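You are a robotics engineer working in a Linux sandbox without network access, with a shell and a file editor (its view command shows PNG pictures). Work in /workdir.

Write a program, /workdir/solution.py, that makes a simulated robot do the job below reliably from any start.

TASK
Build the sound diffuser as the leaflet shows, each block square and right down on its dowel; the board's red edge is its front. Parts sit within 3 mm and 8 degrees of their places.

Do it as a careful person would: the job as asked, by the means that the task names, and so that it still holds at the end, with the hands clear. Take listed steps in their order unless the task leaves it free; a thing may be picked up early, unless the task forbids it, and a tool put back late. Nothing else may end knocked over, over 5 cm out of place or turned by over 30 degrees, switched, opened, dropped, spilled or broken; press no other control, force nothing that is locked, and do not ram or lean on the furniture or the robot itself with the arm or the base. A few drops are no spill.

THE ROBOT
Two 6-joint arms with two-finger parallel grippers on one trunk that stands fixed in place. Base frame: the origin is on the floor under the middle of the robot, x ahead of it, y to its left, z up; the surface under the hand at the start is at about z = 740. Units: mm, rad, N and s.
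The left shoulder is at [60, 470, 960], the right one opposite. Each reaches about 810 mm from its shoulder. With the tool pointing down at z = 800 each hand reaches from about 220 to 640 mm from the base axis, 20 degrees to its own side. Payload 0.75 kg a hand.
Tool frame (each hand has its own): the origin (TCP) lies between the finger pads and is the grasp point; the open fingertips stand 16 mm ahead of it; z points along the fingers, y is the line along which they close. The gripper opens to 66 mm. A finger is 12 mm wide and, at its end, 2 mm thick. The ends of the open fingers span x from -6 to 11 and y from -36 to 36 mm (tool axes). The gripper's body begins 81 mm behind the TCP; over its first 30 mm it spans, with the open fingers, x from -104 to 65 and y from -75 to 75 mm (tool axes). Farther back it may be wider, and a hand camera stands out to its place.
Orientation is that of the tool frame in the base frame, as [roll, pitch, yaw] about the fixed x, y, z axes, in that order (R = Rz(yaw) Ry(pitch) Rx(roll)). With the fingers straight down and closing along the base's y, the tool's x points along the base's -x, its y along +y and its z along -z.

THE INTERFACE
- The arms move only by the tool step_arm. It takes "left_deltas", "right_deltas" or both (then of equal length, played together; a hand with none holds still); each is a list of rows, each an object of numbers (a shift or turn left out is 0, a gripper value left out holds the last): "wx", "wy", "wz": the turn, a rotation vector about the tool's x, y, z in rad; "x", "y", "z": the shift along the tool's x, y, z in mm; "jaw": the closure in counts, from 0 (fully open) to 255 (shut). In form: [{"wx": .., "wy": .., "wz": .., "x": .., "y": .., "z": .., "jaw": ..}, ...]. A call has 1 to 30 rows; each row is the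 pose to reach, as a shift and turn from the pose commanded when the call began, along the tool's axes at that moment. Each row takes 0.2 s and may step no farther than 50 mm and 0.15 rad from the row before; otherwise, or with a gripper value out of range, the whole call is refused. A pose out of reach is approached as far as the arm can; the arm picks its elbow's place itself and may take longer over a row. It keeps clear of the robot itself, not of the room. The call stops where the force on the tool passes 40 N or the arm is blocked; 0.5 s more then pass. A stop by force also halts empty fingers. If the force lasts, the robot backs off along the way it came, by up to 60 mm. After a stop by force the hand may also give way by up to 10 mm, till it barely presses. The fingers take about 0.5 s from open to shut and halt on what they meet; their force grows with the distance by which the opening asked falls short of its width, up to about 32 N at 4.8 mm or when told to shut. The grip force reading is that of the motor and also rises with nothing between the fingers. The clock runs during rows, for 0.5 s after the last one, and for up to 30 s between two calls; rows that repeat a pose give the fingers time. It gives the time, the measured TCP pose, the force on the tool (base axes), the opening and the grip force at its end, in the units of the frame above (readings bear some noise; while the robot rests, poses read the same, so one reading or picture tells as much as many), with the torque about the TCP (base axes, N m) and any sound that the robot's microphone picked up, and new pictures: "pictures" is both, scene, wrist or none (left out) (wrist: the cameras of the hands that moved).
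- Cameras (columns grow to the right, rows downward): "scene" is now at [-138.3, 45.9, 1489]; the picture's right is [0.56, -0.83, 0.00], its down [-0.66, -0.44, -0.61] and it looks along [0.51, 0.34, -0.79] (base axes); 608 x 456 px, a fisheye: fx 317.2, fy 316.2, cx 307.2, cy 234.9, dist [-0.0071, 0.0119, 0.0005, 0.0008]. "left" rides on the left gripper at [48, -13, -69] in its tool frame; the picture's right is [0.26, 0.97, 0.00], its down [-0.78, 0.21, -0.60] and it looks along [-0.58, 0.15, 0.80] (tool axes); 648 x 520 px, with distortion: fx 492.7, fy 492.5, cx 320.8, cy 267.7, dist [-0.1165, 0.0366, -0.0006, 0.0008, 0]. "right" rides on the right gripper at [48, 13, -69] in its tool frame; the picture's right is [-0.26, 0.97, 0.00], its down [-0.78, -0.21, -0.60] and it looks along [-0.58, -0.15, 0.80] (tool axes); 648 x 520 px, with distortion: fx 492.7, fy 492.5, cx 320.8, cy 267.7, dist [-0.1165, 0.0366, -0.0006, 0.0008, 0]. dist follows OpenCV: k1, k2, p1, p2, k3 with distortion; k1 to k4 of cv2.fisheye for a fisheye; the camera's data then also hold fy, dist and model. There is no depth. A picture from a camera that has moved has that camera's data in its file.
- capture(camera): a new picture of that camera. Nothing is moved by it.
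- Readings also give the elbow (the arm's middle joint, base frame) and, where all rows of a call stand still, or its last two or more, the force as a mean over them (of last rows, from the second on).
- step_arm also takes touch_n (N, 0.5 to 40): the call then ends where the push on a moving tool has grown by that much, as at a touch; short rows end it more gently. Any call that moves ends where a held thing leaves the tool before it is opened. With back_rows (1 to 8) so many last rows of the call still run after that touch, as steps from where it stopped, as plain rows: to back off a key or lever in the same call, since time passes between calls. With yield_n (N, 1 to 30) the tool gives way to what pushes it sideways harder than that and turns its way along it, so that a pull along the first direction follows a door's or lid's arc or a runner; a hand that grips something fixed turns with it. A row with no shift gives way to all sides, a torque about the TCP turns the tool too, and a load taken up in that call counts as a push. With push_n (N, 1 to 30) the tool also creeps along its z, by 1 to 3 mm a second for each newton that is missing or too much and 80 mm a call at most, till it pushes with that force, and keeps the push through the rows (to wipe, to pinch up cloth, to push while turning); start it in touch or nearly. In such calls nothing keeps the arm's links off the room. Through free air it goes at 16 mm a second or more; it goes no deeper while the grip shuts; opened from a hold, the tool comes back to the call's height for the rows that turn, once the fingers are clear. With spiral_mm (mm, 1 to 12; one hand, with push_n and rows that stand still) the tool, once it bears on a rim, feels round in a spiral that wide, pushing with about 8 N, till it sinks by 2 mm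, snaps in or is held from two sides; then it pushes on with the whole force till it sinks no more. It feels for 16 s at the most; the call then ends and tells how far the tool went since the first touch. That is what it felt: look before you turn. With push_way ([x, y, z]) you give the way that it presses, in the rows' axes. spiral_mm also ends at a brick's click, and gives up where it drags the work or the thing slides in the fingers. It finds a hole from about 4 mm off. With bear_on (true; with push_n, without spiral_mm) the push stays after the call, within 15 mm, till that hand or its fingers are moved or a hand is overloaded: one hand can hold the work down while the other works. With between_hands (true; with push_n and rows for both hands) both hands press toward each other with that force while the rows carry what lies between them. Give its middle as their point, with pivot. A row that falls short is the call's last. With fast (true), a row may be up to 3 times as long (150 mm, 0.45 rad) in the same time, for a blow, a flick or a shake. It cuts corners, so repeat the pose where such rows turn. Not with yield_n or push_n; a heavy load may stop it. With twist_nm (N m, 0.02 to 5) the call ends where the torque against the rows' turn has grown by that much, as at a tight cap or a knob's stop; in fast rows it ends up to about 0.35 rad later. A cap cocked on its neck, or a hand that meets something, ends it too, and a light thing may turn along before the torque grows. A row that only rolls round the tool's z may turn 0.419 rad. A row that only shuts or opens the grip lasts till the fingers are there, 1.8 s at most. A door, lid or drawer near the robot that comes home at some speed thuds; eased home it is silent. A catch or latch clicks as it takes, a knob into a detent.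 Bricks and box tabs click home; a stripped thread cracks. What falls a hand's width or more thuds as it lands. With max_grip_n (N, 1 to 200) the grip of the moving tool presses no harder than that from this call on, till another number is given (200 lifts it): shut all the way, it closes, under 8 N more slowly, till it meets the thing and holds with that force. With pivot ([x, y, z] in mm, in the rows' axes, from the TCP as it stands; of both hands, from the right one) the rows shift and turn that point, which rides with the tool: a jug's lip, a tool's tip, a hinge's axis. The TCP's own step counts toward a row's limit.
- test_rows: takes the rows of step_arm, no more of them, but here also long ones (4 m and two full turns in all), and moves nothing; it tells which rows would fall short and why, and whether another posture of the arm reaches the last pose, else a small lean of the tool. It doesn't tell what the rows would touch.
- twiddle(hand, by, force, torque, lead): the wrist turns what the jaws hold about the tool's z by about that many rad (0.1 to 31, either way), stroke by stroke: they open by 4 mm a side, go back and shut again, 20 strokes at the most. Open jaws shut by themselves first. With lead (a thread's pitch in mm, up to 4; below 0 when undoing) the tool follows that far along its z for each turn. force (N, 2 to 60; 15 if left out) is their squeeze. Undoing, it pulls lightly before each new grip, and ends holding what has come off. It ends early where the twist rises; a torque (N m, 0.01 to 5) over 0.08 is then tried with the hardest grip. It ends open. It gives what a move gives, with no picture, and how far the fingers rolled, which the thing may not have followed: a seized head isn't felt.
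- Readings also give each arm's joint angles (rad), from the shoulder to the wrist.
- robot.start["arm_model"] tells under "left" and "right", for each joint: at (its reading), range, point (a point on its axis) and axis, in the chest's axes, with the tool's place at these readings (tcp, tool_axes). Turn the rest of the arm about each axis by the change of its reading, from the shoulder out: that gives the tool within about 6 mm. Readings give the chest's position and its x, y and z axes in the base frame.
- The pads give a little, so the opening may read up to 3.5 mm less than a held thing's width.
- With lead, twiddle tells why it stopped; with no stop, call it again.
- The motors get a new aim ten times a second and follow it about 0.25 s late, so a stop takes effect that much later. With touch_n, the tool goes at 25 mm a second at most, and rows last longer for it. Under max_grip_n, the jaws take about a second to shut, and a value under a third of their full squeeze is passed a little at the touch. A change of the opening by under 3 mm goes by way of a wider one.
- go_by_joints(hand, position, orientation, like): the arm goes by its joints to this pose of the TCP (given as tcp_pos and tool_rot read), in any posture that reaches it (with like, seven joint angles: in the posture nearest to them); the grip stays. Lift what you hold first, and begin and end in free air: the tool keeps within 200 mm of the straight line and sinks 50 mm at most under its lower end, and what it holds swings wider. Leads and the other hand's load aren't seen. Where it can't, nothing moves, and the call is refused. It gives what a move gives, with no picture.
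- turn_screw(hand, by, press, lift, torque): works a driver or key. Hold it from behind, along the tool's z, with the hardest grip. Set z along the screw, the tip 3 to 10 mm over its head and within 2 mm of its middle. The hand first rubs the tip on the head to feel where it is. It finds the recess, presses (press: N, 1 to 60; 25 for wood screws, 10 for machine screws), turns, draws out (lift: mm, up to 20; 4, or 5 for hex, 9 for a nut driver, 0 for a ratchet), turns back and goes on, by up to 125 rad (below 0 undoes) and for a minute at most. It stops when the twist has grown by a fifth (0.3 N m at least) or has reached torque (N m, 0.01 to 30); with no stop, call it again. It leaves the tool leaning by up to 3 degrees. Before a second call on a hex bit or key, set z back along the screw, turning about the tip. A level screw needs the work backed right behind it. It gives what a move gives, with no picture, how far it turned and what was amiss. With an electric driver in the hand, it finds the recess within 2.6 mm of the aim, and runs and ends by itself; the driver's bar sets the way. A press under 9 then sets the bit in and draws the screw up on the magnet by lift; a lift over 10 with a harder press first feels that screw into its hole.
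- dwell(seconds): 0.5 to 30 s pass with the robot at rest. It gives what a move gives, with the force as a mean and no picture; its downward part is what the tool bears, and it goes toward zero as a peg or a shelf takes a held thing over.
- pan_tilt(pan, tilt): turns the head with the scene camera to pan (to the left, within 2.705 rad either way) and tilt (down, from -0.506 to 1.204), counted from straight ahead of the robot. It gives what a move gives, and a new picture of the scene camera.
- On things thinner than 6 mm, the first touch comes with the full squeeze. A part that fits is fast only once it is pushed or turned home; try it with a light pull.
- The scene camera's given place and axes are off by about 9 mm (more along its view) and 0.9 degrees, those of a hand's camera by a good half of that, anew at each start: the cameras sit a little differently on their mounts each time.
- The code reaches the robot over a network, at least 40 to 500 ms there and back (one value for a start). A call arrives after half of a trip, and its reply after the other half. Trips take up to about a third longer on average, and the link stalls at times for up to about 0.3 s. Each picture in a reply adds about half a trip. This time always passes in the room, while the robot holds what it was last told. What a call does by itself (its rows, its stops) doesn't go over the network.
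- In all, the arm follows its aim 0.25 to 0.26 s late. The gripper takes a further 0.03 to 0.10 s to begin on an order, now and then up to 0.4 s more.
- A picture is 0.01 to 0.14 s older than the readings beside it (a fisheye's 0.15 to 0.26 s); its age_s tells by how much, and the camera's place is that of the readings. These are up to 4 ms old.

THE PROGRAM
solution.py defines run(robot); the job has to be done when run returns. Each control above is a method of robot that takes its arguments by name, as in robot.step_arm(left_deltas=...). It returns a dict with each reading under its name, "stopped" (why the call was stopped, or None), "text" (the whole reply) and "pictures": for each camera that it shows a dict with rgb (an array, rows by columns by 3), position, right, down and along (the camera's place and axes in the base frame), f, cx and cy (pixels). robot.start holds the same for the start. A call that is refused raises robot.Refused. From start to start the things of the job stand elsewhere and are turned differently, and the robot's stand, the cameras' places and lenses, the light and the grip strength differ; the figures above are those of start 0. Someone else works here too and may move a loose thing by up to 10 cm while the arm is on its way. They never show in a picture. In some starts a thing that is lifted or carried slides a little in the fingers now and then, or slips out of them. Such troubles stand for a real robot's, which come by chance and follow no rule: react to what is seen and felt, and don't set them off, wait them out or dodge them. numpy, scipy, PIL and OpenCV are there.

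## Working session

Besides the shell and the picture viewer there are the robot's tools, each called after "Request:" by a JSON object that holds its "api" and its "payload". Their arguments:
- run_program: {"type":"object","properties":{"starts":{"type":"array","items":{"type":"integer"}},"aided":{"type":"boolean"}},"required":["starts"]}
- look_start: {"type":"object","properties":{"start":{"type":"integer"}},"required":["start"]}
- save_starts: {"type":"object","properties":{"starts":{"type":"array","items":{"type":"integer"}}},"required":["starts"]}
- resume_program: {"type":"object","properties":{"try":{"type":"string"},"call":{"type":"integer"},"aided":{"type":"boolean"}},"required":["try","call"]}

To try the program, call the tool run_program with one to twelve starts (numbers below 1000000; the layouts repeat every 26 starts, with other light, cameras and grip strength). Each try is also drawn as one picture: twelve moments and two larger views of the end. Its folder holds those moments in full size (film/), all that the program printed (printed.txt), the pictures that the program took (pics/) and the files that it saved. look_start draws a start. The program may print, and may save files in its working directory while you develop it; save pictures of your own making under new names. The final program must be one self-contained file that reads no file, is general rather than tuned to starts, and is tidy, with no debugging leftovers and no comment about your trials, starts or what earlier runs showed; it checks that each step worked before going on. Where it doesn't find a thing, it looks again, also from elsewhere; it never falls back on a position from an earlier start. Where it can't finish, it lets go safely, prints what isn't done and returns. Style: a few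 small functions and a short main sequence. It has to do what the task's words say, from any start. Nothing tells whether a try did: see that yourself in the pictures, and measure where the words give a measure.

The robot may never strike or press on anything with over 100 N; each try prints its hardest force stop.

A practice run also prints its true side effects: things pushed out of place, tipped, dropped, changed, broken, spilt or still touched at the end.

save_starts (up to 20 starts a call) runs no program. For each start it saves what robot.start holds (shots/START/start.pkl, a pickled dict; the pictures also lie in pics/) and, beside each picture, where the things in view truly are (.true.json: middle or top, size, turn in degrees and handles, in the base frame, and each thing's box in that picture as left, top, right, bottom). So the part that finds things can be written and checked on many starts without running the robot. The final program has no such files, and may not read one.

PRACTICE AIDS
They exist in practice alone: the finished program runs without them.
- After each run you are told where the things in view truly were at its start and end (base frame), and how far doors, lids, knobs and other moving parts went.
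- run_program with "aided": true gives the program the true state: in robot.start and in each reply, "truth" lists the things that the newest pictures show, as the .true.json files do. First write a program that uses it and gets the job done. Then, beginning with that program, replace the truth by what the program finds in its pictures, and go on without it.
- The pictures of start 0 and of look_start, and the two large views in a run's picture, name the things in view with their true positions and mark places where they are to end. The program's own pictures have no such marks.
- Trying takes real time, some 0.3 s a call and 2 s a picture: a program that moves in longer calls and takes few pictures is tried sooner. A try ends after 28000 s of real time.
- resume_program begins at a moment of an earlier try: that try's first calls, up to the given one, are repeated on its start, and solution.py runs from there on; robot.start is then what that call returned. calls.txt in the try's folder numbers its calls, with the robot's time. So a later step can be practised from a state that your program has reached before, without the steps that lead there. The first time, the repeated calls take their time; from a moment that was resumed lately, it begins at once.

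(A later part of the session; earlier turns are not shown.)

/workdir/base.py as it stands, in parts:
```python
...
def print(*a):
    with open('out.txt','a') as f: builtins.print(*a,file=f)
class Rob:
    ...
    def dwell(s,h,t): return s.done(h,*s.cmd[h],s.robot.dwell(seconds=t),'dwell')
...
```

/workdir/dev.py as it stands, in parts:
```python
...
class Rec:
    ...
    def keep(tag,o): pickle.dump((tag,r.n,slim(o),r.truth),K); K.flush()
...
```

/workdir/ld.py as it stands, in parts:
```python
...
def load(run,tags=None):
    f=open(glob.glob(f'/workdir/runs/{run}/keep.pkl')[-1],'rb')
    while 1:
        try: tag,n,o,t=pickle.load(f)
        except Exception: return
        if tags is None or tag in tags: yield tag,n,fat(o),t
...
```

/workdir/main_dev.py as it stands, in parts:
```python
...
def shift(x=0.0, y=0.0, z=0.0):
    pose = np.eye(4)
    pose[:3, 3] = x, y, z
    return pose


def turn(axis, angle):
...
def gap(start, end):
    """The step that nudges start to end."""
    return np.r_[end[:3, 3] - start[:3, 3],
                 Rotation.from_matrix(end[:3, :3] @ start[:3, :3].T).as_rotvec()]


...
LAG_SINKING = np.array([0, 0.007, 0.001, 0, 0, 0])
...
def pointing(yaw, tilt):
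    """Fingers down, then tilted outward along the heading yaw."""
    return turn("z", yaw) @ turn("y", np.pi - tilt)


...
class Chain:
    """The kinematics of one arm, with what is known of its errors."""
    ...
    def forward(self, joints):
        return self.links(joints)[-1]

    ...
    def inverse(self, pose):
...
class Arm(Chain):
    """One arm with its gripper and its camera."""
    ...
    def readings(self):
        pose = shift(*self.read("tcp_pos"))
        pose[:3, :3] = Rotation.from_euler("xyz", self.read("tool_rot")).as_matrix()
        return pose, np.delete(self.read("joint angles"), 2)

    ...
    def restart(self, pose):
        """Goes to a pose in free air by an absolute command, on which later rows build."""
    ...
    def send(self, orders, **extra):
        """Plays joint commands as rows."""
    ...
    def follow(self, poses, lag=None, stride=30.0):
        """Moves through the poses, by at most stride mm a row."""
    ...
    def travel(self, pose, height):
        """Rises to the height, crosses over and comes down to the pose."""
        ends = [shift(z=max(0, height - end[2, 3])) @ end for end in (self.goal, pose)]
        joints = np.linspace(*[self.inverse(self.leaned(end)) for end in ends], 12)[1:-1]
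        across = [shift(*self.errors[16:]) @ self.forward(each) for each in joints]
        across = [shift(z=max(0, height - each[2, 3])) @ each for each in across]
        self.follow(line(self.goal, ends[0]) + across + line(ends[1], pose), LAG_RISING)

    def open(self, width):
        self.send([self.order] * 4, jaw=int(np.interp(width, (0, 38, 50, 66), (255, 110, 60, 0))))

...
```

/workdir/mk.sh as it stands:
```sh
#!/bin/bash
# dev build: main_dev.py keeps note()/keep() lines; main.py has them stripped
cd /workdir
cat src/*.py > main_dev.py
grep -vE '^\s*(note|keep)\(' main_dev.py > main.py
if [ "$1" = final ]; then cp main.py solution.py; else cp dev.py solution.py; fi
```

```bash
cd /workdir && cat src/d_find.py src/z_main.py ld.py
```

```text
# ---------------------------------------------------------------- finding the blocks

# How far a fit may move a thing: on the table, and in the fingers.
ON_TABLE = np.array([10, 10, 0.01, 1e-4, 1e-4, 0.3])
IN_HAND = np.array([4, 1.5, 4, 0.03, 0.1, 0.03])


def trace(view, block, things, span):
    """Points on the block's visible outline, their normals, and how many mm off the picture has them."""
    points, ways, normals = block.outline(view.eye)
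    seen = view.shows(points, [thing for thing in things if thing is not block])
    points, ways, normals = points[seen], ways[seen], normals[seen]
    places = view.project(points)
    across = unit(view.project(points + 0.1 * ways) - places)[:, ::-1] * [-1, 1]
    scale = ((view.project(points + 0.1 * normals) - places) * across).sum(1) * 10
    reach = max(2, round(span * view.lens["f"] / norm(block.middle - view.eye)))
    offsets, contrast = find_edges(view.rgb, places, across * np.sign(scale)[:, None], reach,
                                   view.colours[block.kind])
    offsets /= abs(scale)
    good = (contrast > 0.08) & view.shows(points + offsets[:, None] * normals)
    return points, normals, np.where(good, offsets, np.inf)


def robust_step(rows, offsets, prior, spread, scale):
    """The step that best explains the offsets, held toward the prior; far-off ones count little."""
    good = np.isfinite(offsets)
    rows, offsets, step = rows[good], offsets[good], np.zeros(len(spread))
    for width in (scale, scale / 2, scale / 3, scale / 4):
        weighted = rows.T / (1 + ((offsets - rows @ step) / width) ** 2) ** 2 / 0.3 ** 2
        step = np.linalg.solve(weighted @ rows + np.diag(spread ** -2.0),
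                               weighted @ offsets + prior / spread ** 2)
    return step


def fit_block(views, block, things, spread, spans=(6, 3, 1.5)):
    """Moves the block onto its outline in the views. Gives the share of the outline that is there."""
    guess = block.frame
    for span in spans:
        points, normals, offsets = map(np.concatenate, zip(*[trace(view, block, things, span) for view in views]))
        rows = np.c_[normals, np.cross(points - block.middle, normals)]
        step = robust_step(rows, offsets, gap(block.frame, guess), spread, span)
        block.pose = nudge(block.frame, step) @ shift(z=-block.half[2])
    return np.sum(abs(offsets - rows @ step) < 0.6 * span) / max(len(offsets), 12)


def resting(kind, x, y, yaw, lying):
    pose = shift(x, y, TABLE) @ turn("z", yaw)
    if lying:
        pose = pose @ shift(-HEIGHT[kind] / 2, 0, SIDE / 2) @ turn("y", np.pi / 2)
    return Box(kind, pose)


def likely_blocks(views, kind, lying):
    """Blocks of this kind wherever the views agree on a top face of its colour and size."""
    length, height = (HEIGHT[kind], SIDE) if lying else (SIDE, HEIGHT[kind])
    grid, votes, voters = plane(TABLE + height, 2), 0.0, 0.2
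    for view in views:
        top, foot = view.project(grid), view.project(grid - [0, 0, height - 4])
        solid = np.uint8(sum(view.colours.values()) >= view.clear)
        own = pixels(view.colours[kind] & view.clear, top)
        votes = votes + own * (1 - pixels(1 - solid, foot))
        voters = voters + pixels(view.clear, top) * (1 - 0.7 * (pixels(solid, top) > own))
    agreed, scores, yaws = np.float32(votes / voters), [], np.arange(0, 180 if lying else 90, 6) * DEG
    ticks = np.arange(-int(length / 4) - 12, int(length / 4) + 13) * 2
    for yaw in yaws:
        beyond = (abs(carry(turn("z", -yaw), lattice(ticks, ticks, [0])[:, :, 0]))
                  - [length / 2, SIDE / 2, SIDE]).max(2)
        inside, around = beyond < -1, abs(beyond - 4) < 3
        scores.append(cv2.filter2D(agreed, -1, inside / inside.sum() - around / around.sum()))
    best = np.max(scores, axis=0)
    peaks = (best == ndimage.maximum_filter(best, 17)) & (best > 0.35)
    return [resting(kind, x, y, yaw, lying)
            for (x, y, _), yaw in zip(grid[peaks], yaws[np.argmax(scores, axis=0)[peaks]])]


def find_blocks(views, known):
    """The blocks on the table that the views show, besides the known things."""
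    found = []

    def score(block):
        showing = [view for view in views if view.shows(block.middle, known + found)]
        if not showing or any(thing.distance(block.middle) < 10 for thing in known + found):
            return 0
        steepest = sorted(showing, key=lambda view: unit(block.middle - view.eye)[2])[:5]
        return fit_block(steepest, block, known + found, ON_TABLE, (6, 3, 2))

    likely = [block for kind in HEIGHT for lying in (False, True) for block in likely_blocks(views, kind, lying)]
    for block in sorted(likely, key=score, reverse=True):
        if score(block) > 0.5:
            found.append(block)
        note("candidate", block.kind, block.upright, block.middle, round(fit_block(views, block, known + found, ON_TABLE * 1e-3, (2,)), 2), block in found)
    return found


SURVEY = {"left": ((360, 310), (360, 130), (540, 40), (660, 150), (650, 340), (510, 320)),
          "right": ((340, -90), (370, 30), (510, -10), (640, 0), (630, -110), (490, -100))}


def run(robot):
    arms = [Arm(robot, "left"), Arm(robot, "right")]
    for arm in arms:
        arm.restart(arm.rest)
    scene = Picture(robot.pan_tilt(pan=0.3, tilt=0.75)["pictures"]["scene"])
    found = find_board(scene)
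    keep("scene", scene)
    note("scene", found[0][:3, 3], heading(found[0][:, 0]) / DEG, found[2].sum())
    middle = carry(found[0], (0, 0, 25))
    views = []
    arms[0].lamp = find_lamp(scene)
    for arm in arms:
        poses = varied(arm, list(viewpoints(arm, middle, range(-120, 121, 30), (170, 220, 280), (-60, -30, 0, 30, 60))), 9)
        for x, y in SURVEY[arm.name]:
            for roll in (-35, 35):
                poses += itertools.islice(viewpoints(arm, np.array([x, y, TABLE + 40]), [roll], [260, 210], (0, 45, 90)), 1)
        for pose in poses:
            arm.travel(pose, TABLE + 170)
            views.append(arm.look())
            views[-1].sight = sight_board(views[-1])
            note(arm.name, np.round(pose[:3, 3]), arm.inverse(pose), np.round(gap(pose, arm.pose)[:3]), views[-1].sight is not None)
        arm.travel(arm.rest, TABLE + 170)
    board = calibrate(arms, views, found[0])
    rays = unit(np.array([found[1][found[2]].mean(0), carry(board.pose, DOWEL_HEADS[found[2]]).mean(0)]) - scene.eye)
    scene.pose = nudge(scene.pose, np.r_[0, 0, 0, np.cross(*rays)])
    arms[0].lamp = find_lamp(scene)
    scene.rgb = Picture(robot.capture(camera="scene")["pictures"]["scene"]).rgb
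    find_lamp(scene)
    keep("scene", scene)
    keep("survey", (arms, views, board))
import sys,pickle,glob,json,cv2,numpy as np
sys.path.insert(0,'/workdir')
import main_dev as M
from main_dev import *
np.set_printoptions(suppress=True,linewidth=220,precision=2)
M.note=lambda *a: None
M.keep=lambda *a: None
def fat(o):
    if isinstance(o,dict) and o.get('view'):
        v=M.View.__new__(M.View); pic=dict(o['lens']); pic['rgb']=cv2.imdecode(o['png'],1)
        M.Picture.__init__(v,pic); v.arm,v.readings,v.width,v.sight=o['arm'],o['readings'],o['width'],o['sight']; v.frame=v.clear; v.arm.grey=getattr(v.arm,'grey',None); v.locate(); v.kept=o['pose']; return v
    if isinstance(o,list): return [fat(x) for x in o]
    return o
def load(run,tags=None):
    f=open(glob.glob(f'/workdir/runs/{run}/keep.pkl')[-1],'rb')
    while 1:
        try: tag,n,o,t=pickle.load(f)
        except Exception: return
        if tags is None or tag in tags: yield tag,n,fat(o),t
KIND={'short cream block':'cream','orange block':'orange','teal block':'teal','tall brown block':'brown'}
def tbox(t):
    p=shift(t['centre'][0],t['centre'][1],t['foot_top_z'][0])@turn('z',t['yaw']*DEG)
    return Box(KIND[t['name']],p) if t['name'] in KIND else Box('board',p,BOARD_SIZE) if 'board' in t['name'] else Box(t['name'],p,tuple(t['size']))
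def layout(s):
    T={}
    for c in ['scene','left','right']:
        for t in json.load(open(f'/workdir/shots/{s%26}/pics/000_{c}.true.json'))['things']: T[(t['name'],tuple(t['centre']))]=t
    B=[tbox(t) for t in T.values()]
    return [b for b in B if b.kind=='board'][0],[b for b in B if b.kind in HEIGHT]
def save(name,rgb): cv2.imwrite(f'/workdir/v/{name}.png',np.clip(rgb,0,255).astype(np.uint8)[...,::-1] if rgb.ndim==3 else np.clip(rgb,0,255).astype(np.uint8))
def tile(ims,cols):
    ims=list(ims)
    while len(ims)%cols: ims.append(ims[0]*0)
    return np.vstack([np.hstack(ims[i:i+cols]) for i in range(0,len(ims),cols)])
def survey(run):
    _,_,(arms,views,board),_=next(load(run,('survey',)))
    for a in arms:
        mine=[v for v in views if v.arm.name==a.name]; a.grey=table_grey(mine)
        for v in mine: v.arm=a; v.locate()
    return arms,views,board
def draw(v,boxes,sc=1,gamma=.6,others=()):
    im=np.ascontiguousarray(cv2.resize(255*(v.rgb/255)**gamma,None,fx=sc,fy=sc,interpolation=cv2.INTER_AREA if sc<1 else cv2.INTER_CUBIC))
    for b in boxes:
        P=b.outline(v.eye)[0] if b.kind!='board' else carry(b.pose,DOWEL_HEADS)
        P=P[v.shows(P,[o for o in list(boxes)+list(others) if o is not b and o.kind!='board'],0)]
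        for u in v.project(P): cv2.circle(im,tuple((((u+.5)*sc-.5)*16).round().astype(int)),16,(0,255,0),-1,cv2.LINE_AA,4)
    return np.ascontiguousarray(im[::-1,::-1]) if isinstance(v,M.View) else im
```

```bash
cd /workdir && cat src/e_plan.py simplan.py
```

```text
# ---------------------------------------------------------------- planning

GRIP_DEPTH = {"cream": 12.0, "orange": 15.0, "teal": 15.0, "brown": 15.0}
OPENINGS = np.array([46.0, 52.0, 60.0])
SLANTS = range(0, 49, 6)
Hold = collections.namedtuple("Hold", "cost arm block tool width rise blockers")
Route = collections.namedtuple("Route", "cost holds onward")
NO_ROUTE = Route(np.inf, [], {})
by_cost = operator.attrgetter("cost")


@functools.cache
def hand_points(width):
    """Points on the outside of the fingers, the rail, the two cameras and the wrist."""
    parts = [lattice((-33, -11, 11, 33), np.linspace(-75, 75, 9), (-81, -111)),
             lattice((41, 65), (-26, 0, 26), (-62, -88)),
             lattice((-107, -81, -55), (-22, 0, 22), (-98, -140)),
             lattice((-35, 0, 35), (-35, 0, 35), (-140, -170, -200))]
    for back in (0, 3, 7, 11, 15, 20, 25, 30, 37, 45, 55, 65, 80):
        low, high, inner, outer = (np.interp(back, (0, 30, 65), values) for values in (
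            (-1.3, -12, -24), (8.4, 19, 31), (0, 3, 6), (2.7, 15.3, 23)))
        ys = np.outer((1, -1), (width / 2 + inner, width / 2 + outer)).ravel()
        parts.append(lattice(np.linspace(low, high, 5), ys, [15.5 - back]))
    return np.vstack([part.reshape(-1, 3) for part in parts])


def distances(points, things):
    return np.array([thing.distance(points) for thing in things])


def fences(ground):
    """Boxes for the table, the leaflets behind the job's ground and the other kit to its right."""
    (near, right), far = ground.min(0), ground[:, 0].max()
    return [Box("table", shift(500, 0, TABLE - 400), (2000, 2000, 400)),
            Box("leaflet", shift(far + 10, 0, TABLE) @ turn("y", 24 * DEG) @ shift(50), (100, 1000, 350)),
            *(Box("kit", shift(near + back + 300, right - aside - 200, TABLE), (600, 400, height))
              for back, aside, height in ((30, 17, 50), (-100, 28, 68), (110, 38, 108)))]


def rate_hold(arm, block, tool, things, loose):
    """The hold with its cost, opening and the loose blocks in its way; None where there is no room."""
    if not arm.reaches(tool, 4):
        return None
    foot = block.pose[:3, 3]
    rise = max([thing.top - foot[2] for thing in things if thing.kind in HEIGHT and thing.distance(foot) < 31]
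               + [DOWEL_LENGTH]) + 12
    if not arm.reaches(shift(z=rise) @ tool, 4):
        return None
    points = np.array([hand_points(width) for width in OPENINGS])
    room = (distances(carry(tool, points), things) + 0.03 * (points[..., 2] - 15)).min(-1)
    loaded = np.vstack([points[1], carry(inv(tool), block.surface())])
    for raised in (shift(z=rise + up) @ tool for up in (30, 70)):
        if not arm.reaches(raised):
            room = np.minimum(room, distances(carry(arm.leaned(raised), loaded), things).min(-1)[:, None] - 2)
    in_way = (room < 3.5) & np.array([[thing in loose] for thing in things])
    room = np.minimum(np.where(in_way, np.inf, room).min(0), (OPENINGS - SIDE) / 2)
    costs = np.where(room > 2.5, 16 / np.maximum(room - 1, 1) + 8 * in_way.sum(0), np.inf)
    best, (twist, pitch, roll) = costs.argmin(), arm.inverse(tool)[3:]
    cost = (costs[best] + 6 * (1 + tool[2, 2]) + (twist / 1.2) ** 2 + (roll / 2.2) ** 2 + (0.3 / pitch) ** 2
            + 20 / arm.lamp_gap(tool))
    blockers = list(itertools.compress(things, in_way[:, best]))
    return Hold(cost, arm, block, tool, OPENINGS[best], rise, blockers) if cost < np.inf else None


def extend(routes, ends):
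    """The cheapest way on from any of the routes to a place that is given by its holds."""
    return min((Route(route.cost + hold.cost + ends[key].cost + 3, route.holds + [hold, ends[key]], ends)
                for route in routes for key, hold in route.onward.items() if key in ends),
               key=by_cost, default=NO_ROUTE)


def cheapest(holds):
    return min((hold.cost for hold in holds.values()), default=np.inf)


class Planner:
    """Plans a move: a hold that takes a block and one that puts it down. Loose blocks may be moved."""

    def __init__(self, arms, things, loose, ground):
        self.arms, self.things, self.loose, self.ground = arms, things, loose, ground

    def without(self, block):
        return Planner(self.arms, [thing for thing in self.things if thing is not block], self.loose, self.ground)

    def sparing(self, block):
        return Planner(self.arms, self.things, [other for other in self.loose if other is not block], self.ground)

    def holds(self, block, arms, slants=range(-180, 180, 6), skews=(0,)):
        """The best hold on the block for each arm and each slant of the fingers to the block's axis."""
        things = [thing for thing in self.things if thing is not block and thing.distance(block.middle) < 210]
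        pinch, best = block.pose @ shift(z=HEIGHT[block.kind] - GRIP_DEPTH[block.kind]), {}
        for slant, side, skew in itertools.product(slants, range(0, 360, 90), skews):
            tool = pinch @ pointing((side + skew) * DEG, slant * DEG) @ inv(PINCH)
            for arm in arms if tool[2, 2] < -0.39 else ():
                hold = rate_hold(arm, block, tool, things, self.loose)
                if hold:
                    hold = hold._replace(cost=hold.cost + abs(skew) / 3)
                    best[arm, slant] = min(hold, best.get((arm, slant), hold), key=by_cost)
        return best

    def start(self, block):
        """The holds on a block where it is; askew ones too, if it is hard to reach."""
        holds = self.holds(block, self.arms)
        if cheapest(holds) > 7:
            holds = self.holds(block, self.arms, skews=(0, -8, 8, -16, 16, -24, 24))
        return Route(0, [], holds)

    def stops(self, block, count, lying=False):
        """Ways to put the block down on free ground, at spots that are handy for both arms."""
        grid, sides = plane(TABLE + 10, 12).reshape(-1, 3), ConvexHull(self.ground).equations
        grid = grid[(grid[:, :2] @ sides[:, :2].T + sides[:, 2]).max(1) < -22]
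        room = distances(grid, [thing for thing in self.without(block).things if thing.kind != "table"]).min(0)
        cost, spots = norm(grid[:, :2] - [370, 60], axis=1) - 4 * np.minimum(room, 75), []
        for point in grid[room > 40][cost[room > 40].argsort()]:
            if len(spots) < count and all(norm(point - spot) > 45 for spot in spots):
                spots.append(point)
        return [resting(block.kind, *spot[:2], heading(spot - self.arms[0].shoulder) + yaw * DEG, lying)
                for spot in spots for yaw in (range(0, 360, 45) if lying else (0, -25, 25))]

    def route(self, block, seats, stopovers):
        """The cheapest route of the block to one of the seats, with so many stops on the table."""
        others = self.without(block)
        routes = [self.start(block) if stopovers else Route(0, [], self.holds(block, self.arms[:1], SLANTS))]
        for remaining in range(stopovers, 0, -1):
            stops = self.stops(block, 5) + (self.stops(block, 3, True) if remaining > 1 or not block.upright else [])
            routes = [extend(routes, others.holds(stop, self.arms)) for stop in stops]
        ends = [{key: hold._replace(cost=hold.cost + (key[1] / 20) ** 2)
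                 for key, hold in others.holds(seat, self.arms[:1], SLANTS).items()} for seat in seats]
        return min((extend(routes, each) for each in ends), key=by_cost)

    def toward(self, blocks, seats):
        """The next move toward seating one of the blocks, or None."""
        best = NO_ROUTE
        for stopovers, fair in enumerate((16, 60, 80, 100)):
            best = min([best] + [self.route(block, seats, stopovers) for block in blocks], key=by_cost)
            if best.cost < fair:
                return self.begin(best.holds, [], lambda planner: planner.toward(blocks, seats))
        return None

    def aside(self, block, reserved):
        """The next move toward setting the block down somewhere handy, clear of the reserved holds."""
        start, others, best = self.start(block), self.without(block), NO_ROUTE
        taken = [np.vstack([carry(hold.tool, hand_points(hold.width)), hold.block.surface()]) for hold in reserved]
        for stop in self.stops(block, 8, abs(block.pose[2, 2]) < 0.7):
            if all(stop.distance(points).min() > 12 for points in taken):
                route = extend([start], others.holds(stop, self.arms))
                later = cheapest({key: hold for key, hold in route.onward.items() if key[0] is self.arms[0]})
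                best = min(best, route._replace(cost=route.cost + min(later, 30) / 2), key=by_cost)
        return self.begin(best.holds, reserved, lambda planner: planner.aside(block, reserved)) if best.holds else None

    def begin(self, holds, reserved, replan):
        """A route's first move, or the move that clears its way."""
        for blocker in [blocker for hold in holds for blocker in hold.blockers][:1]:
            return self.sparing(holds[0].block).aside(blocker, reserved + holds) or replan(self.sparing(blocker))
        return holds[:2]

    def rescue(self, seats):
        """The next move toward fetching a block that would be shut in once the seats are filled."""
        fixed = [thing for thing in self.things if thing not in self.loose]
        for block in self.loose:
            now, later = (Planner(self.arms, things, [], self.ground) for things in (fixed, fixed + seats))
            cost = cheapest(later.start(block).onward)
            move = cost > 10 and cost > cheapest(now.start(block).onward) + 3 and self.aside(block, [])
            if move:
                return move
        return None


from ld import *
import time
LP=pickle.load(open('lamps.pkl','rb'))
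def sim(s):
    board,B=layout(s); arms=[Chain('left'),Chain('right')]; arms[0].lamp=LP[s]; arms[0].lamp_margin=25
    ground=np.vstack([b.surface() for b in B+[board]])[:,:2]; F=fences(ground); seated=[]; out=[]; t=time.time()
    for kind in HEIGHT:
        seats=[Box(kind,board.pose@shift(*p)) for k,p in CELLS if k==kind]; first=True
        far=lambda b:norm(b.middle-arms[0].shoulder)
        while seats and len(out)<40:
            P=Planner(arms,B+[board]+F+seated,B,ground)
            free=[a for a in seats if not any(norm(a.middle-b.middle)<60 and far(b)>far(a) for b in seats)]
            mv=first and P.rescue(seats); first=bool(mv)
            mv=mv or P.toward([b for b in B if b.kind==kind],free)
            if not mv:
                b=[b for b in B if b.kind==kind][0]
                sh=lambda H:[(k[0].name[0],k[1],round(h.cost,1).item(),[(x.kind[0],*x.middle[:2].astype(int).tolist()) for x in h.blockers]) for k,h in sorted(H.items(),key=lambda kh:kh[1].cost)[:3]]
                print(s,'start',sh(P.start(b).onward),'\n  seat',sh(P.holds(free[0],arms[:1],SLANTS)),'\n  stops',[x.middle[:2].astype(int).tolist() for x in P.stops(b,5)[::3]],ground.min(0),ground.max(0))
                for x in B:
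                    if x is not b and norm(x.middle-b.middle)<130: print('   nb',x.kind,x.middle[:2],sh(P.sparing(b).start(x).onward))
                out.append(f'{kind[0].upper()}:FAIL{b.middle[:2].astype(int)}'); B.remove(b); seated.append(seats.pop()); continue
            a,b=mv; B.remove(a.block); sk=wrap(heading(a.tool[:,1])-heading(a.block.pose[:,1]),np.pi/2)/DEG
            ins=b.block in seats
            out.append('!'*first+(kind[0].upper() if ins else a.block.kind[0]+a.arm.name[0])+f'{round(np.arcsin(-a.tool[2,0])/DEG)}'+(f's{sk:.0f}' if abs(sk)>1 else '')+(f'({a.cost:.0f},{b.cost:.0f})' if max(a.cost,b.cost)>5.5 else ''))
            if ins: seats.remove(b.block); seated.append(b.block)
            else: B.append(b.block)
    return f'{s} {time.time()-t:.0f}s n{len(out)} '+' '.join(out)
if __name__=='__main__':
    import multiprocessing as mp
    for r in mp.Pool(2).imap(sim,[int(a) for a in sys.argv[1:]] or [s for s in range(26) if s!=23]): print(r,flush=True)
```

```bash
cd /workdir && cp src/z_main.py z_survey2.py && cat > src/z_main.py <<'EOF'
def run(robot):
    arm = Arm(robot, "left")
    arm.restart(arm.rest)
    out = []
    for pose in (shift(480, 120, 900) @ pointing(-0.7, 0.0), shift(560, 100, 900) @ pointing(0, 0.45)):
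        arm.travel(shift(z=30) @ pose, 930)
        arm.follow([pose], LAG_SINKING)
        base = arm.order.copy()
        q0 = arm.readings()[1]
        for k in list(range(0, 10)) + list(range(10, -10, -1)) + list(range(-10, 3)):
            arm.send([base + k * 0.001 * np.array([1, 0, 0, 1, 1, 1])] * 2)
            out.append((k, (arm.readings()[1] - base) * 1000))
        for k in (15, -15):
            arm.send([base + k * 0.001 * np.array([1, 0, 0, 1, 1, 1])] * 2)
            out.append((k, (arm.readings()[1] - base) * 1000))
            for _ in range(3):
                arm.reply = robot.dwell(seconds=2)
                out.append((k, (arm.readings()[1] - base) * 1000))
    keep("out", out)
EOF
./mk.sh
```

```text
(no output)
```

Request:
{"api": "run_program", "payload": {"starts": [3,7,10], "aided": true}}

```text
start 3: the program ran to its end; ended at 148 s after 107 calls; force stops 0; side effects: none; picture: runs/012_start3/film.png
truly, at the start (base frame, mm): dowelled board middle [512.0, 137.0, 755.0], turned -90.0 degrees; short cream block middle [358.0, 242.0, 752.0], turned -98.0 degrees; short cream block middle [302.0, 47.0, 752.0], turned -102.0 degrees; short cream block middle [354.0, -75.0, 752.0], turned -70.0 degrees; short cream block middle [287.0, 316.0, 752.0], turned -119.0 degrees; teal block middle [364.0, 157.0, 777.0], turned -80.0 degrees; teal block middle [305.0, 108.0, 777.0], turned -92.0 degrees; orange block middle [548.0, 0.0, 765.0], turned -78.0 degrees; teal block middle [548.0, 350.0, 777.0], turned -95.0 degrees; teal block middle [419.0, 264.0, 777.0], turned -80.0 degrees; tall brown block middle [477.0, -4.0, 790.0], turned -68.0 degrees; orange block middle [429.0, -124.0, 765.0], turned -57.0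 degrees; orange block middle [492.0, 293.0, 765.0], turned 176.0 degrees; tall brown block middle [640.0, 177.0, 790.0], turned -84.0 degrees; tall brown block middle [614.0, -9.0, 790.0], turned -69.0 degrees; tall brown block middle [607.0, -88.0, 790.0], turned -91.0 degrees
truly, at the end (base frame, mm): dowelled board middle [512.0, 137.0, 755.0], turned -90.0 degrees; short cream block middle [358.0, 242.0, 752.0], turned -98.0 degrees; short cream block middle [302.0, 47.0, 752.0], turned -102.0 degrees; short cream block middle [354.0, -75.0, 752.0], turned -70.0 degrees; short cream block middle [287.0, 316.0, 752.0], turned -119.0 degrees; teal block middle [364.0, 157.0, 777.0], turned -80.0 degrees; teal block middle [305.0, 108.0, 777.0], turned -92.0 degrees; orange block middle [548.0, 0.0, 765.0], turned -78.0 degrees; teal block middle [548.0, 350.0, 777.0], turned -95.0 degrees; teal block middle [419.0, 264.0, 777.0], turned -80.0 degrees; tall brown block middle [477.0, -4.0, 790.0], turned -68.0 degrees; orange block middle [429.0, -124.0, 765.0], turned -57.0 degrees; orange block middle [492.0, 293.0, 765.0], turned 176.0 degrees; tall brown block middle [640.0, 177.0, 790.0], turned -84.0 degrees; tall brown block middle [614.0, -9.0, 790.0], turned -69.0 degrees; tall brown block middle [607.0, -88.0, 790.0], turned -91.0 degrees

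start 7: the program ran to its end; ended at 172 s after 107 calls; force stops 0; side effects: none; picture: runs/012_start7/film.png
truly, at the start (base frame, mm): dowelled board middle [530.0, 130.0, 755.0], turned -90.0 degrees; short cream block middle [366.0, 256.0, 752.0], turned -106.0 degrees; short cream block middle [377.0, -1.0, 752.0], turned -73.0 degrees; short cream block middle [367.0, -136.0, 752.0], turned -71.0 degrees; short cream block middle [532.0, 338.0, 752.0], turned -93.0 degrees; teal block middle [390.0, 177.0, 777.0], turned 157.0 degrees; teal block middle [469.0, -25.0, 777.0], turned -87.0 degrees; orange block middle [476.0, -93.0, 765.0], turned -89.0 degrees; teal block middle [594.0, 354.0, 777.0], turned -79.0 degrees; teal block middle [495.0, 264.0, 777.0], turned 133.0 degrees; tall brown block middle [530.0, -20.0, 790.0], turned -149.0 degrees; orange block middle [558.0, -121.0, 765.0], turned -118.0 degrees; orange block middle [652.0, 322.0, 765.0], turned -86.0 degrees; tall brown block middle [616.0, 260.0, 790.0], turned -71.0 degrees; tall brown block middle [679.0, 23.0, 790.0], turned -96.0 degrees; tall brown block middle [650.0, -115.0, 790.0], turned -114.0 degrees
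truly, at the end (base frame, mm): dowelled board middle [530.0, 130.0, 755.0], turned -90.0 degrees; short cream block middle [366.0, 256.0, 752.0], turned -106.0 degrees; short cream block middle [377.0, -1.0, 752.0], turned -73.0 degrees; short cream block middle [367.0, -136.0, 752.0], turned -71.0 degrees; short cream block middle [532.0, 338.0, 752.0], turned -93.0 degrees; teal block middle [390.0, 177.0, 777.0], turned 157.0 degrees; teal block middle [469.0, -25.0, 777.0], turned -87.0 degrees; orange block middle [476.0, -93.0, 765.0], turned -89.0 degrees; teal block middle [594.0, 354.0, 777.0], turned -79.0 degrees; teal block middle [495.0, 264.0, 777.0], turned 133.0 degrees; tall brown block middle [530.0, -20.0, 790.0], turned -149.0 degrees; orange block middle [558.0, -121.0, 765.0], turned -118.0 degrees; orange block middle [652.0, 322.0, 765.0], turned -86.0 degrees; tall brown block middle [616.0, 260.0, 790.0], turned -71.0 degrees; tall brown block middle [679.0, 23.0, 790.0], turned -96.0 degrees; tall brown block middle [650.0, -115.0, 790.0], turned -114.0 degrees

start 10: the program ran to its end; ended at 133 s after 107 calls; force stops 0; side effects: none; picture: runs/012_start10/film.png
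truly, at the start (base frame, mm): dowelled board middle [526.0, 124.0, 755.0], turned -87.0 degrees; short cream block middle [386.0, 266.0, 752.0], turned -93.0 degrees; short cream block middle [373.0, 19.0, 752.0], turned 50.0 degrees; short cream block middle [401.0, -91.0, 752.0], turned 54.0 degrees; short cream block middle [473.0, 335.0, 752.0], turned -73.0 degrees; teal block middle [443.0, 275.0, 777.0], turned -93.0 degrees; teal block middle [454.0, -19.0, 777.0], turned -111.0 degrees; orange block middle [470.0, -116.0, 765.0], turned -102.0 degrees; teal block middle [541.0, 337.0, 777.0], turned -84.0 degrees; teal block middle [543.0, 262.0, 777.0], turned 20.0 degrees; tall brown block middle [527.0, -24.0, 790.0], turned -124.0 degrees; orange block middle [551.0, -119.0, 765.0], turned -65.0 degrees; orange block middle [623.0, 347.0, 765.0], turned -79.0 degrees; tall brown block middle [632.0, 280.0, 790.0], turned -124.0 degrees; tall brown block middle [627.0, -7.0, 790.0], turned -86.0 degrees; tall brown block middle [617.0, -85.0, 790.0], turned -85.0 degrees
truly, at the end (base frame, mm): dowelled board middle [526.0, 124.0, 755.0], turned -87.0 degrees; short cream block middle [386.0, 266.0, 752.0], turned -93.0 degrees; short cream block middle [373.0, 19.0, 752.0], turned 50.0 degrees; short cream block middle [401.0, -91.0, 752.0], turned 54.0 degrees; short cream block middle [473.0, 335.0, 752.0], turned -73.0 degrees; teal block middle [443.0, 275.0, 777.0], turned -93.0 degrees; teal block middle [454.0, -19.0, 777.0], turned -111.0 degrees; orange block middle [470.0, -116.0, 765.0], turned -102.0 degrees; teal block middle [541.0, 337.0, 777.0], turned -84.0 degrees; teal block middle [543.0, 262.0, 777.0], turned 20.0 degrees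; tall brown block middle [527.0, -24.0, 790.0], turned -124.0 degrees; orange block middle [551.0, -119.0, 765.0], turned -65.0 degrees; orange block middle [623.0, 347.0, 765.0], turned -79.0 degrees; tall brown block middle [632.0, 280.0, 790.0], turned -124.0 degrees; tall brown block middle [627.0, -7.0, 790.0], turned -86.0 degrees; tall brown block middle [617.0, -85.0, 790.0], turned -85.0 degrees
```

```bash
cd /workdir && cat > t1.py <<'EOF'
from ld import *
np.set_printoptions(precision=1)
for s in (3,7,10):
    out=next(load(f'012_start{s}'))[2]
    for h in (0,1):
        o=out[h*51:(h+1)*51]; k=np.array([x[0] for x in o]); q=np.array([x[1] for x in o]); lag=q-k[:,None]*[1,0,0,1,1,1]
        print(s,h,'up',lag[7:11].mean(0),'down',lag[22:31].mean(0),'up',lag[40:43].mean(0)[[0,3,4,5]],'first',lag[0])
        if s==3: print(lag[43:].T[[0,3,4,5]]); print(q[:43:3,1], q[:43:3,2])
EOF
python3 t1.py
```

```text
3 0 up [-3.7 13.1  3.1 -2.   0.2 -5. ] down [ 2.7 17.8  7.3  2.9 -1.2  2.9] up [-3.4 -3.  -4.  -1.4] first [ 1.3  7.1  4.3  2.   4.  -1.7]
[[-0.7 -0.7 -0.7 -0.7  2.3  2.3  1.3  1.3]
 [-5.  -5.  -5.  -5.   5.   5.   5.   5. ]
 [-1.  -1.  -1.  -1.   3.   1.   1.  -1. ]
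 [-2.7 -2.7 -2.7 -2.7 -0.7 -0.7 -0.7 -0.7]]
[ 7.1  9.1 10.1 14.1 16.1 16.1 17.1 17.1 17.1 17.1 19.1 19.1 19.1 19.1 19.1] [ 4.3  4.3  9.3  0.3  0.3  0.3 -4.7 -4.7  9.3  6.3  4.3  6.3  4.3  4.3  4.3]
3 1 up [-1.8 14.   3.  -0.4 -0.8 -0.6] down [ 2.4 18.3 -1.2  3.8  8.6  0.5] up [-2.2 -1.2  6.7 -1.4] first [-2.5  8.   1.   1.8  1.7 -1.1]
[[-1.5 -1.5 -1.5 -1.5  1.5  1.5  1.5  0.5]
 [ 0.8  0.8  0.8  0.8  9.8  9.8  9.8  9.8]
 [-0.3 -0.3  0.7  0.7  2.7  2.7  2.7  1.7]
 [-3.1 -3.1 -3.1 -3.1  2.9  2.9  2.9  2.9]]
[ 8. 12. 14. 14. 15. 15. 15. 17. 17. 19. 19. 21. 21. 21. 22.] [ 1.  2.  2.  2.  6.  8.  4.  2. -1. -1. -3. -3. -1. -3. -3.]
7 0 up [-2.7 14.1  2.8 -4.5  2.5 -2.7] down [ 2.7 18.   7.1  3.8 -0.4  1.5] up [-2.7 -4.  -0.  -2.7] first [ 1.3 10.1  7.3 -0.  -5.   3.3]
7 1 up [-1.8 16.   2.8  2.3 -0.6 -3.6] down [ 2.1 20.6  2.6  5.8  3.7 -1.4] up [-2.2 -1.2 -4.   0.3] first [ -2.5  12.   -6.    6.8   5.7 -10.1]
10 0 up [-2.7 14.1  4.3 -3.8 -3.8 -4.7] down [ 2.5 17.1  2.5  3.   1.8  4.5] up [-0.7 -0.7 -4.  -4.1] first [ 0.3 12.1 -2.7 -0.   2.  -1.7]
10 1 up [-2.  14.5  0.   1.3  2.4 -5.6] down [ 0.9 17.4  6.   6.   1.8 -0.1] up [-3.5  2.8 -3.6 -4.1] first [-2.5 12.  -3.   6.8  5.7 -7.1]
```

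```bash
cd /workdir && cat > t1.py <<'EOF'
from ld import *
np.set_printoptions(precision=1)
c=Chain('left')
for s in (3,):
    out=next(load(f'012_start{s}'))[2]
    L=pickle.load(open(f'runs/012_start{s}/rec.pkl','rb'))
    print(L[5][2]['text'][:600])
    p0=None
    for i in range(3,40):
        r=L[i][2]; q=np.delete(r['left_joint angles'],2); p=shift(*r['left_tcp_pos']); p[:3,:3]=Rotation.from_euler('xyz',r['left_tool_rot']).as_matrix()
        k=out[i-3][0]; base=q-out[i-3][1]/1000; cmd=c.forward(base+k*.001*np.array([1,0,0,1,1,1]))
        print(k,round(r['time'],1),out[i-3][1].round().astype(int),((c.inverse(p)-q)*1000).round().astype(int),gap(cmd,p)[:3])
EOF
python3 t1.py
```

```text
time: 11.0
left_tcp_pos: [478.3, 120.5, 898.3]
left_tool_rot: [-3.14, -0.007, 2.44]
left_ft_force: [-0.9, 1.4, 0.6]
left_torque: [0.05, 0.02, -0.03]
left_width: 66.0
left_finger_force: 0.0
left_joint angles: [0.695, 0.756, 0.0, 0.946, 0.002, 1.447, -0.007]
left_elbow: [251.0, 309.9, 1137.2]
right_tcp_pos: [347.3, -66.4, 972.4]
right_tool_rot: [-3.129, -0.007, -3.14]
right_ft_force: [0.8, 1.5, 0.2]
right_torque: [-0.05, 0.09, 0.0]
right_width: 66.0
right_finger_force: 0.0
right_joint angles: [0.953, 0.511, 0.0, 1.126, 0.0, 1.518, 0.949]
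right_elbow: [175.1, -307.9, 1192.1]
left joints allow a t
0 8.7 [ 1  7  4  2  4 -2] [-1 -2  1  0 -1  1] [-2.1  0.8 -4. ]
1 9.8 [ 0  9  4  2  2 -2] [ 1 -2  1  0  0  1] [-1.6  1.3 -5.6]
2 11.0 [ 0  9  4  2  2 -2] [ 0 -2  2  0 -1  1] [-0.9  1.8 -5.8]
3 12.1 [ 0  9  4  2  2 -2] [1 0 0 0 2 1] [-0.4  2.2 -6.1]
4 13.2 [ 1 10  7  2  0  0] [ 1 -2  2  0  1  2] [-0.7  2.7 -7.3]
5 14.4 [ 1 10  9  2  0  0] [ 1 -2  2  0  0  2] [-0.2  3.  -7.6]
6 15.5 [ 3 10  9  5  0  2] [-1 -2  3  1 -1  0] [-0.3  2.7 -7.9]
7 16.6 [ 3 10  9  5  0  2] [ 0 -1  2  1  0  0] [ 0.2  3.1 -8. ]
8 17.8 [ 3 14  2  7 11  3] [ 0 -3  3  1 -2  0] [ 0.2  3.3 -7.6]
9 18.9 [ 5 14  0  7 12  3] [ 0 -3  4  1 -3  1] [ 0.3  3.1 -7.5]
10 20.0 [ 7 14  0  7 12  5] [-1 -3  4  1 -3  0] [ 0.5  3.  -7.5]
9 21.2 [ 7 14  0  7 12  5] [-1 -1  1  0  1  1] [-0.2  2.6 -7.4]
8 22.4 [ 7 16  0  7 12  5] [-1 -3  2  0  0  1] [-0.9  2.1 -7.5]
7 23.5 [ 7 16  0  7 12  5] [-1 -3  2  0  0  1] [-1.6  1.7 -7.6]
6 24.6 [ 7 16  0  5 12  5] [ 0 -3  2  0 -1  1] [-2.   1.5 -7.8]
5 25.8 [ 7 16  0  5 12  5] [ 0 -2  2  0 -1  1] [-2.5  0.9 -8.2]
4 26.9 [ 7 16  0  5 12  5] [-1 -2  3  0 -2  1] [-3.2  0.6 -8.4]
3 28.1 [ 5 16  0  5 12  3] [ 1 -2  3  0 -2  3] [-3.6  0.3 -8.5]
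2 29.2 [ 3 17 -5  5 12  3] [ 0 -3  3  1 -2  0] [-2.6  0.2 -7.4]
1 30.4 [ 3 17 -5  5 12  2] [ 0 -3  4  1 -2  0] [-3.1 -0.  -7.6]
0 31.5 [ 1 17 -5  5 11  2] [ 1 -2  4  1 -2  0] [-3.4 -0.2 -7.7]
-1 32.6 [ 0 17 -5  5 11  0] [ 0 -3  5  1 -2 -1] [-3.3  0.5 -7.5]
-2 33.8 [ 0 17  9 -2 -5  0] [ 0 -1  2  0 -2  1] [ -2.9   0.7 -11.8]
-3 34.9 [ 0 17  9 -2 -7  0] [ 0 -2  3  0 -1  0] [ -3.5   0.5 -12. ]
-4 36.0 [ 0 17  9 -2 -7  0] [-1 -2  3  0 -1  0] [ -4.    0.1 -12.1]
-5 37.1 [-2 17  9 -2 -7 -2] [ 0 -1  2  0  0  1] [ -3.9   0.4 -12. ]
-6 38.3 [-4 17  7 -2 -7 -4] [1 1 0 0 3 0] [ -4.1   0.1 -11.8]
-7 39.4 [-6 17  6 -2 -7 -5] [1 0 1 0 2 0] [ -3.9   0.2 -11.4]
-8 40.6 [-6 19  6 -2 -5 -5] [ 0 -3  1  0 -2  0] [ -3.9  -0.1 -11.3]
-9 41.7 [ -7  19   4  -7 -10  -7] [ 0 -3  3  0  0  1] [ -2.9   0.3 -11.1]
-10 42.8 [ -7  19   4  -7 -10  -7] [ 0 -3  4  0 -2  1] [ -3.4  -0.2 -11.2]
-9 43.9 [ -7  19   6  -7 -12  -7] [ 0 -3  2  0 -1  1] [ -2.7   0.3 -11.6]
-8 45.0 [ -7  19   6  -9 -10  -7] [-1 -3  2  2  0  1] [ -2.4   1.2 -11.6]
-7 46.2 [-7 19  6 -9 -9 -7] [-1 -2  1  2 -1  1] [ -1.7   1.6 -11.5]
-6 47.3 [-7 19  6 -9 -9 -5] [ 0 -2  1  0  0  0] [ -1.1   2.  -11.4]
-5 48.5 [-6 19  4 -9 -9 -4] [ 1 -2  1  0  1  2] [ -0.8   1.8 -11.3]
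-4 49.6 [-6 19  4 -3 -7 -4] [ 1 -3  5 -1 -2  1] [ -1.4   1.9 -11.7]
```

```bash
cd /workdir && cat > t1.py <<'EOF'
from ld import *
for s,h in ((7,0),(10,0),(7,1)):
    out=next(load(f'012_start{s}'))[2]
    o=out[h*51:(h+1)*51]; k=np.array([x[0] for x in o]); q=np.array([x[1] for x in o])
    print(s,h); print('k ',''.join(f'{x:3d}' for x in k[:43]))
    for j in (2,3,4): print(j,'',''.join(f'{round(x):3d}' for x in q[:43,j]))
L=pickle.load(open(f'runs/012_start3/rec.pkl','rb'))
print(L[5][2]['text'][580:]); print(L[5][1])
EOF
python3 t1.py
```

```text
7 0
k    0  1  2  3  4  5  6  7  8  9 10  9  8  7  6  5  4  3  2  1  0 -1 -2 -3 -4 -5 -6 -7 -8 -9-10 -9 -8 -7 -6 -5 -4 -3 -2 -1  0  1  2
2    7  7  7  7  6  6  2  2  2  2  4  4  4  4  2  0  0  2  2  2  2 -3 -5 -5  9 11 11 11 11  9  9  7  7  7  7  9  7  7  6  9  9  6  6
3    0  0  0  0  0  3  3  3  3  3  7  7  9  9  9  5  5  5  5  5  5  2  2  0 -2 -2 -2 -2 -2 -2-10-10-10-10-10-10 -5 -5 -5 -5 -5 -2 -2
4   -5 -5 -5 -3 -3  7 11 11 11 11 11 11 11 11 11 11 11  4  4  4  4  9  9  9-10-10-12-12-12-10-10-10-10-10-10-10 -5 -5 -5 -5 -5  4  4
10 0
k    0  1  2  3  4  5  6  7  8  9 10  9  8  7  6  5  4  3  2  1  0 -1 -2 -3 -4 -5 -6 -7 -8 -9-10 -9 -8 -7 -6 -5 -4 -3 -2 -1  0  1  2
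2   -3 -3  6  4  4  4  4  4  4  4  4  4  4  4  4  4  2  2  0  0 -1  0  0  0  0  0  4  4  4  4  4  4  4  4  4  4  4  7  7  6  6  7  6
3    0  2  2  2  2  2  2  3  3  3 10 10 10 10 10 10  5  5  5  5  0  0  0  0  0  0 -3 -5 -5 -5 -9 -9 -9 -9 -9 -9 -9 -5 -5 -5 -5  3  3
4    2  0 -3 -2 -2  2  2  2  4  4  9  9  9  9  9  9  5  7  9  9  2  2  2  2  2  2 -9 -9 -9 -9-10 -9 -7 -7 -7 -7 -7 -9 -9 -9 -9  0  0
7 1
k    0  1  2  3  4  5  6  7  8  9 10  9  8  7  6  5  4  3  2  1  0 -1 -2 -3 -4 -5 -6 -7 -8 -9-10 -9 -8 -7 -6 -5 -4 -3 -2 -1  0  1  2
2   -6 -6 -3 -3 -3 -3 -3 -3  2  4  8  8  8  8  6  6  6  6  4  4  4  4  4  4  2  2  2  1  2  2  4  4  6  8  8  8  6  6  6  8  8  9  9
3    7  7  7  7  7  7  7  7 11 13 13 13 13 13 13 14  7  7  9  9  7  7  7  0  0  0  0  0 -1 -3 -3 -3 -3 -3 -3 -3 -3 -3 -3 -3 -3 -3  6
4    6  6  6  9  9  9  9  9  8  8  8  6  6  6  6  6  6  6  6  6 -1  1  1  1  1  1  1  1 -8 -8 -8 -8-10-10-10-10 -6 -6 -6 -6 -6 -6  4
eft joints allow a turn about the tool's z of: [2.967, -2.967]
chest position: [0.1, 0.2, 960.1]
chest axes: [[1.0, 0.0, 0.0], [0.0, 1.0, 0.0], [0.0, 0.0, 1.0]]
head pan, tilt: [0.55, 1.201]
{'left_deltas': [{'x': 0.19754747278631157, 'y': -0.7462770556039686, 'z': 0.0003395498241616224, 'wx': 0.0010025457799215335, 'wy': 0.0009977251947194394, 'wz': -0.00012399347791811665}, {'x': 0.19754747278631157, 'y': -0.7462770556039686, 'z': 0.0003395498241616224, 'wx': 0.0010025457799215335, 'wy': 0.0009977251947194394, 'wz': -0.00012399347791811665}]}
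```

```bash
cd /workdir && cat > src/z_main.py <<'EOF'
def run(robot):
    arm = Arm(robot, "left")
    arm.restart(arm.rest)
    out = []
    pose = shift(480, 120, 900) @ pointing(-0.7, 0.0)
    for move in (lambda k: shift(x=-0.5 * k), lambda k: shift(y=0.5 * k), lambda k: turn("y", -0.0015 * k), lambda k: shift(z=k)):
        arm.travel(shift(z=30) @ pose, 930)
        arm.follow([pose], LAG_SINKING)
        base = arm.order.copy()
        for k in list(range(0, 22)) + list(range(22, 0, -1)):
            order = arm.inverse(arm.forward(base) @ move(k))
            arm.send([order] * 2)
            out.append((k, (arm.readings()[1] - base) * 1000, (order - base) * 1000, arm.readings()[0], arm.forward(order)))
    keep("out", out)
EOF
./mk.sh
```

```text
(no output)
```

Request:
{"api": "run_program", "payload": {"starts": [3], "aided": true}}

```text
start 3: the program ran to its end; ended at 224 s after 185 calls; force stops 0; side effects: none; picture: runs/013_start3/film.png
truly, at the start (base frame, mm): dowelled board middle [512.0, 137.0, 755.0], turned -90.0 degrees; short cream block middle [358.0, 242.0, 752.0], turned -98.0 degrees; short cream block middle [302.0, 47.0, 752.0], turned -102.0 degrees; short cream block middle [354.0, -75.0, 752.0], turned -70.0 degrees; short cream block middle [287.0, 316.0, 752.0], turned -119.0 degrees; teal block middle [364.0, 157.0, 777.0], turned -80.0 degrees; teal block middle [305.0, 108.0, 777.0], turned -92.0 degrees; orange block middle [548.0, 0.0, 765.0], turned -78.0 degrees; teal block middle [548.0, 350.0, 777.0], turned -95.0 degrees; teal block middle [419.0, 264.0, 777.0], turned -80.0 degrees; tall brown block middle [477.0, -4.0, 790.0], turned -68.0 degrees; orange block middle [429.0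, -124.0, 765.0], turned -57.0 degrees; orange block middle [492.0, 293.0, 765.0], turned 176.0 degrees; tall brown block middle [640.0, 177.0, 790.0], turned -84.0 degrees; tall brown block middle [614.0, -9.0, 790.0], turned -69.0 degrees; tall brown block middle [607.0, -88.0, 790.0], turned -91.0 degrees
truly, at the end (base frame, mm): dowelled board middle [512.0, 137.0, 755.0], turned -90.0 degrees; short cream block middle [358.0, 242.0, 752.0], turned -98.0 degrees; short cream block middle [302.0, 47.0, 752.0], turned -102.0 degrees; short cream block middle [354.0, -75.0, 752.0], turned -70.0 degrees; short cream block middle [287.0, 316.0, 752.0], turned -119.0 degrees; teal block middle [364.0, 157.0, 777.0], turned -80.0 degrees; teal block middle [305.0, 108.0, 777.0], turned -92.0 degrees; orange block middle [548.0, 0.0, 765.0], turned -78.0 degrees; teal block middle [548.0, 350.0, 777.0], turned -95.0 degrees; teal block middle [419.0, 264.0, 777.0], turned -80.0 degrees; tall brown block middle [477.0, -4.0, 790.0], turned -68.0 degrees; orange block middle [429.0, -124.0, 765.0], turned -57.0 degrees; orange block middle [492.0, 293.0, 765.0], turned 176.0 degrees; tall brown block middle [640.0, 177.0, 790.0], turned -84.0 degrees; tall brown block middle [614.0, -9.0, 790.0], turned -69.0 degrees; tall brown block middle [607.0, -88.0, 790.0], turned -91.0 degrees
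```

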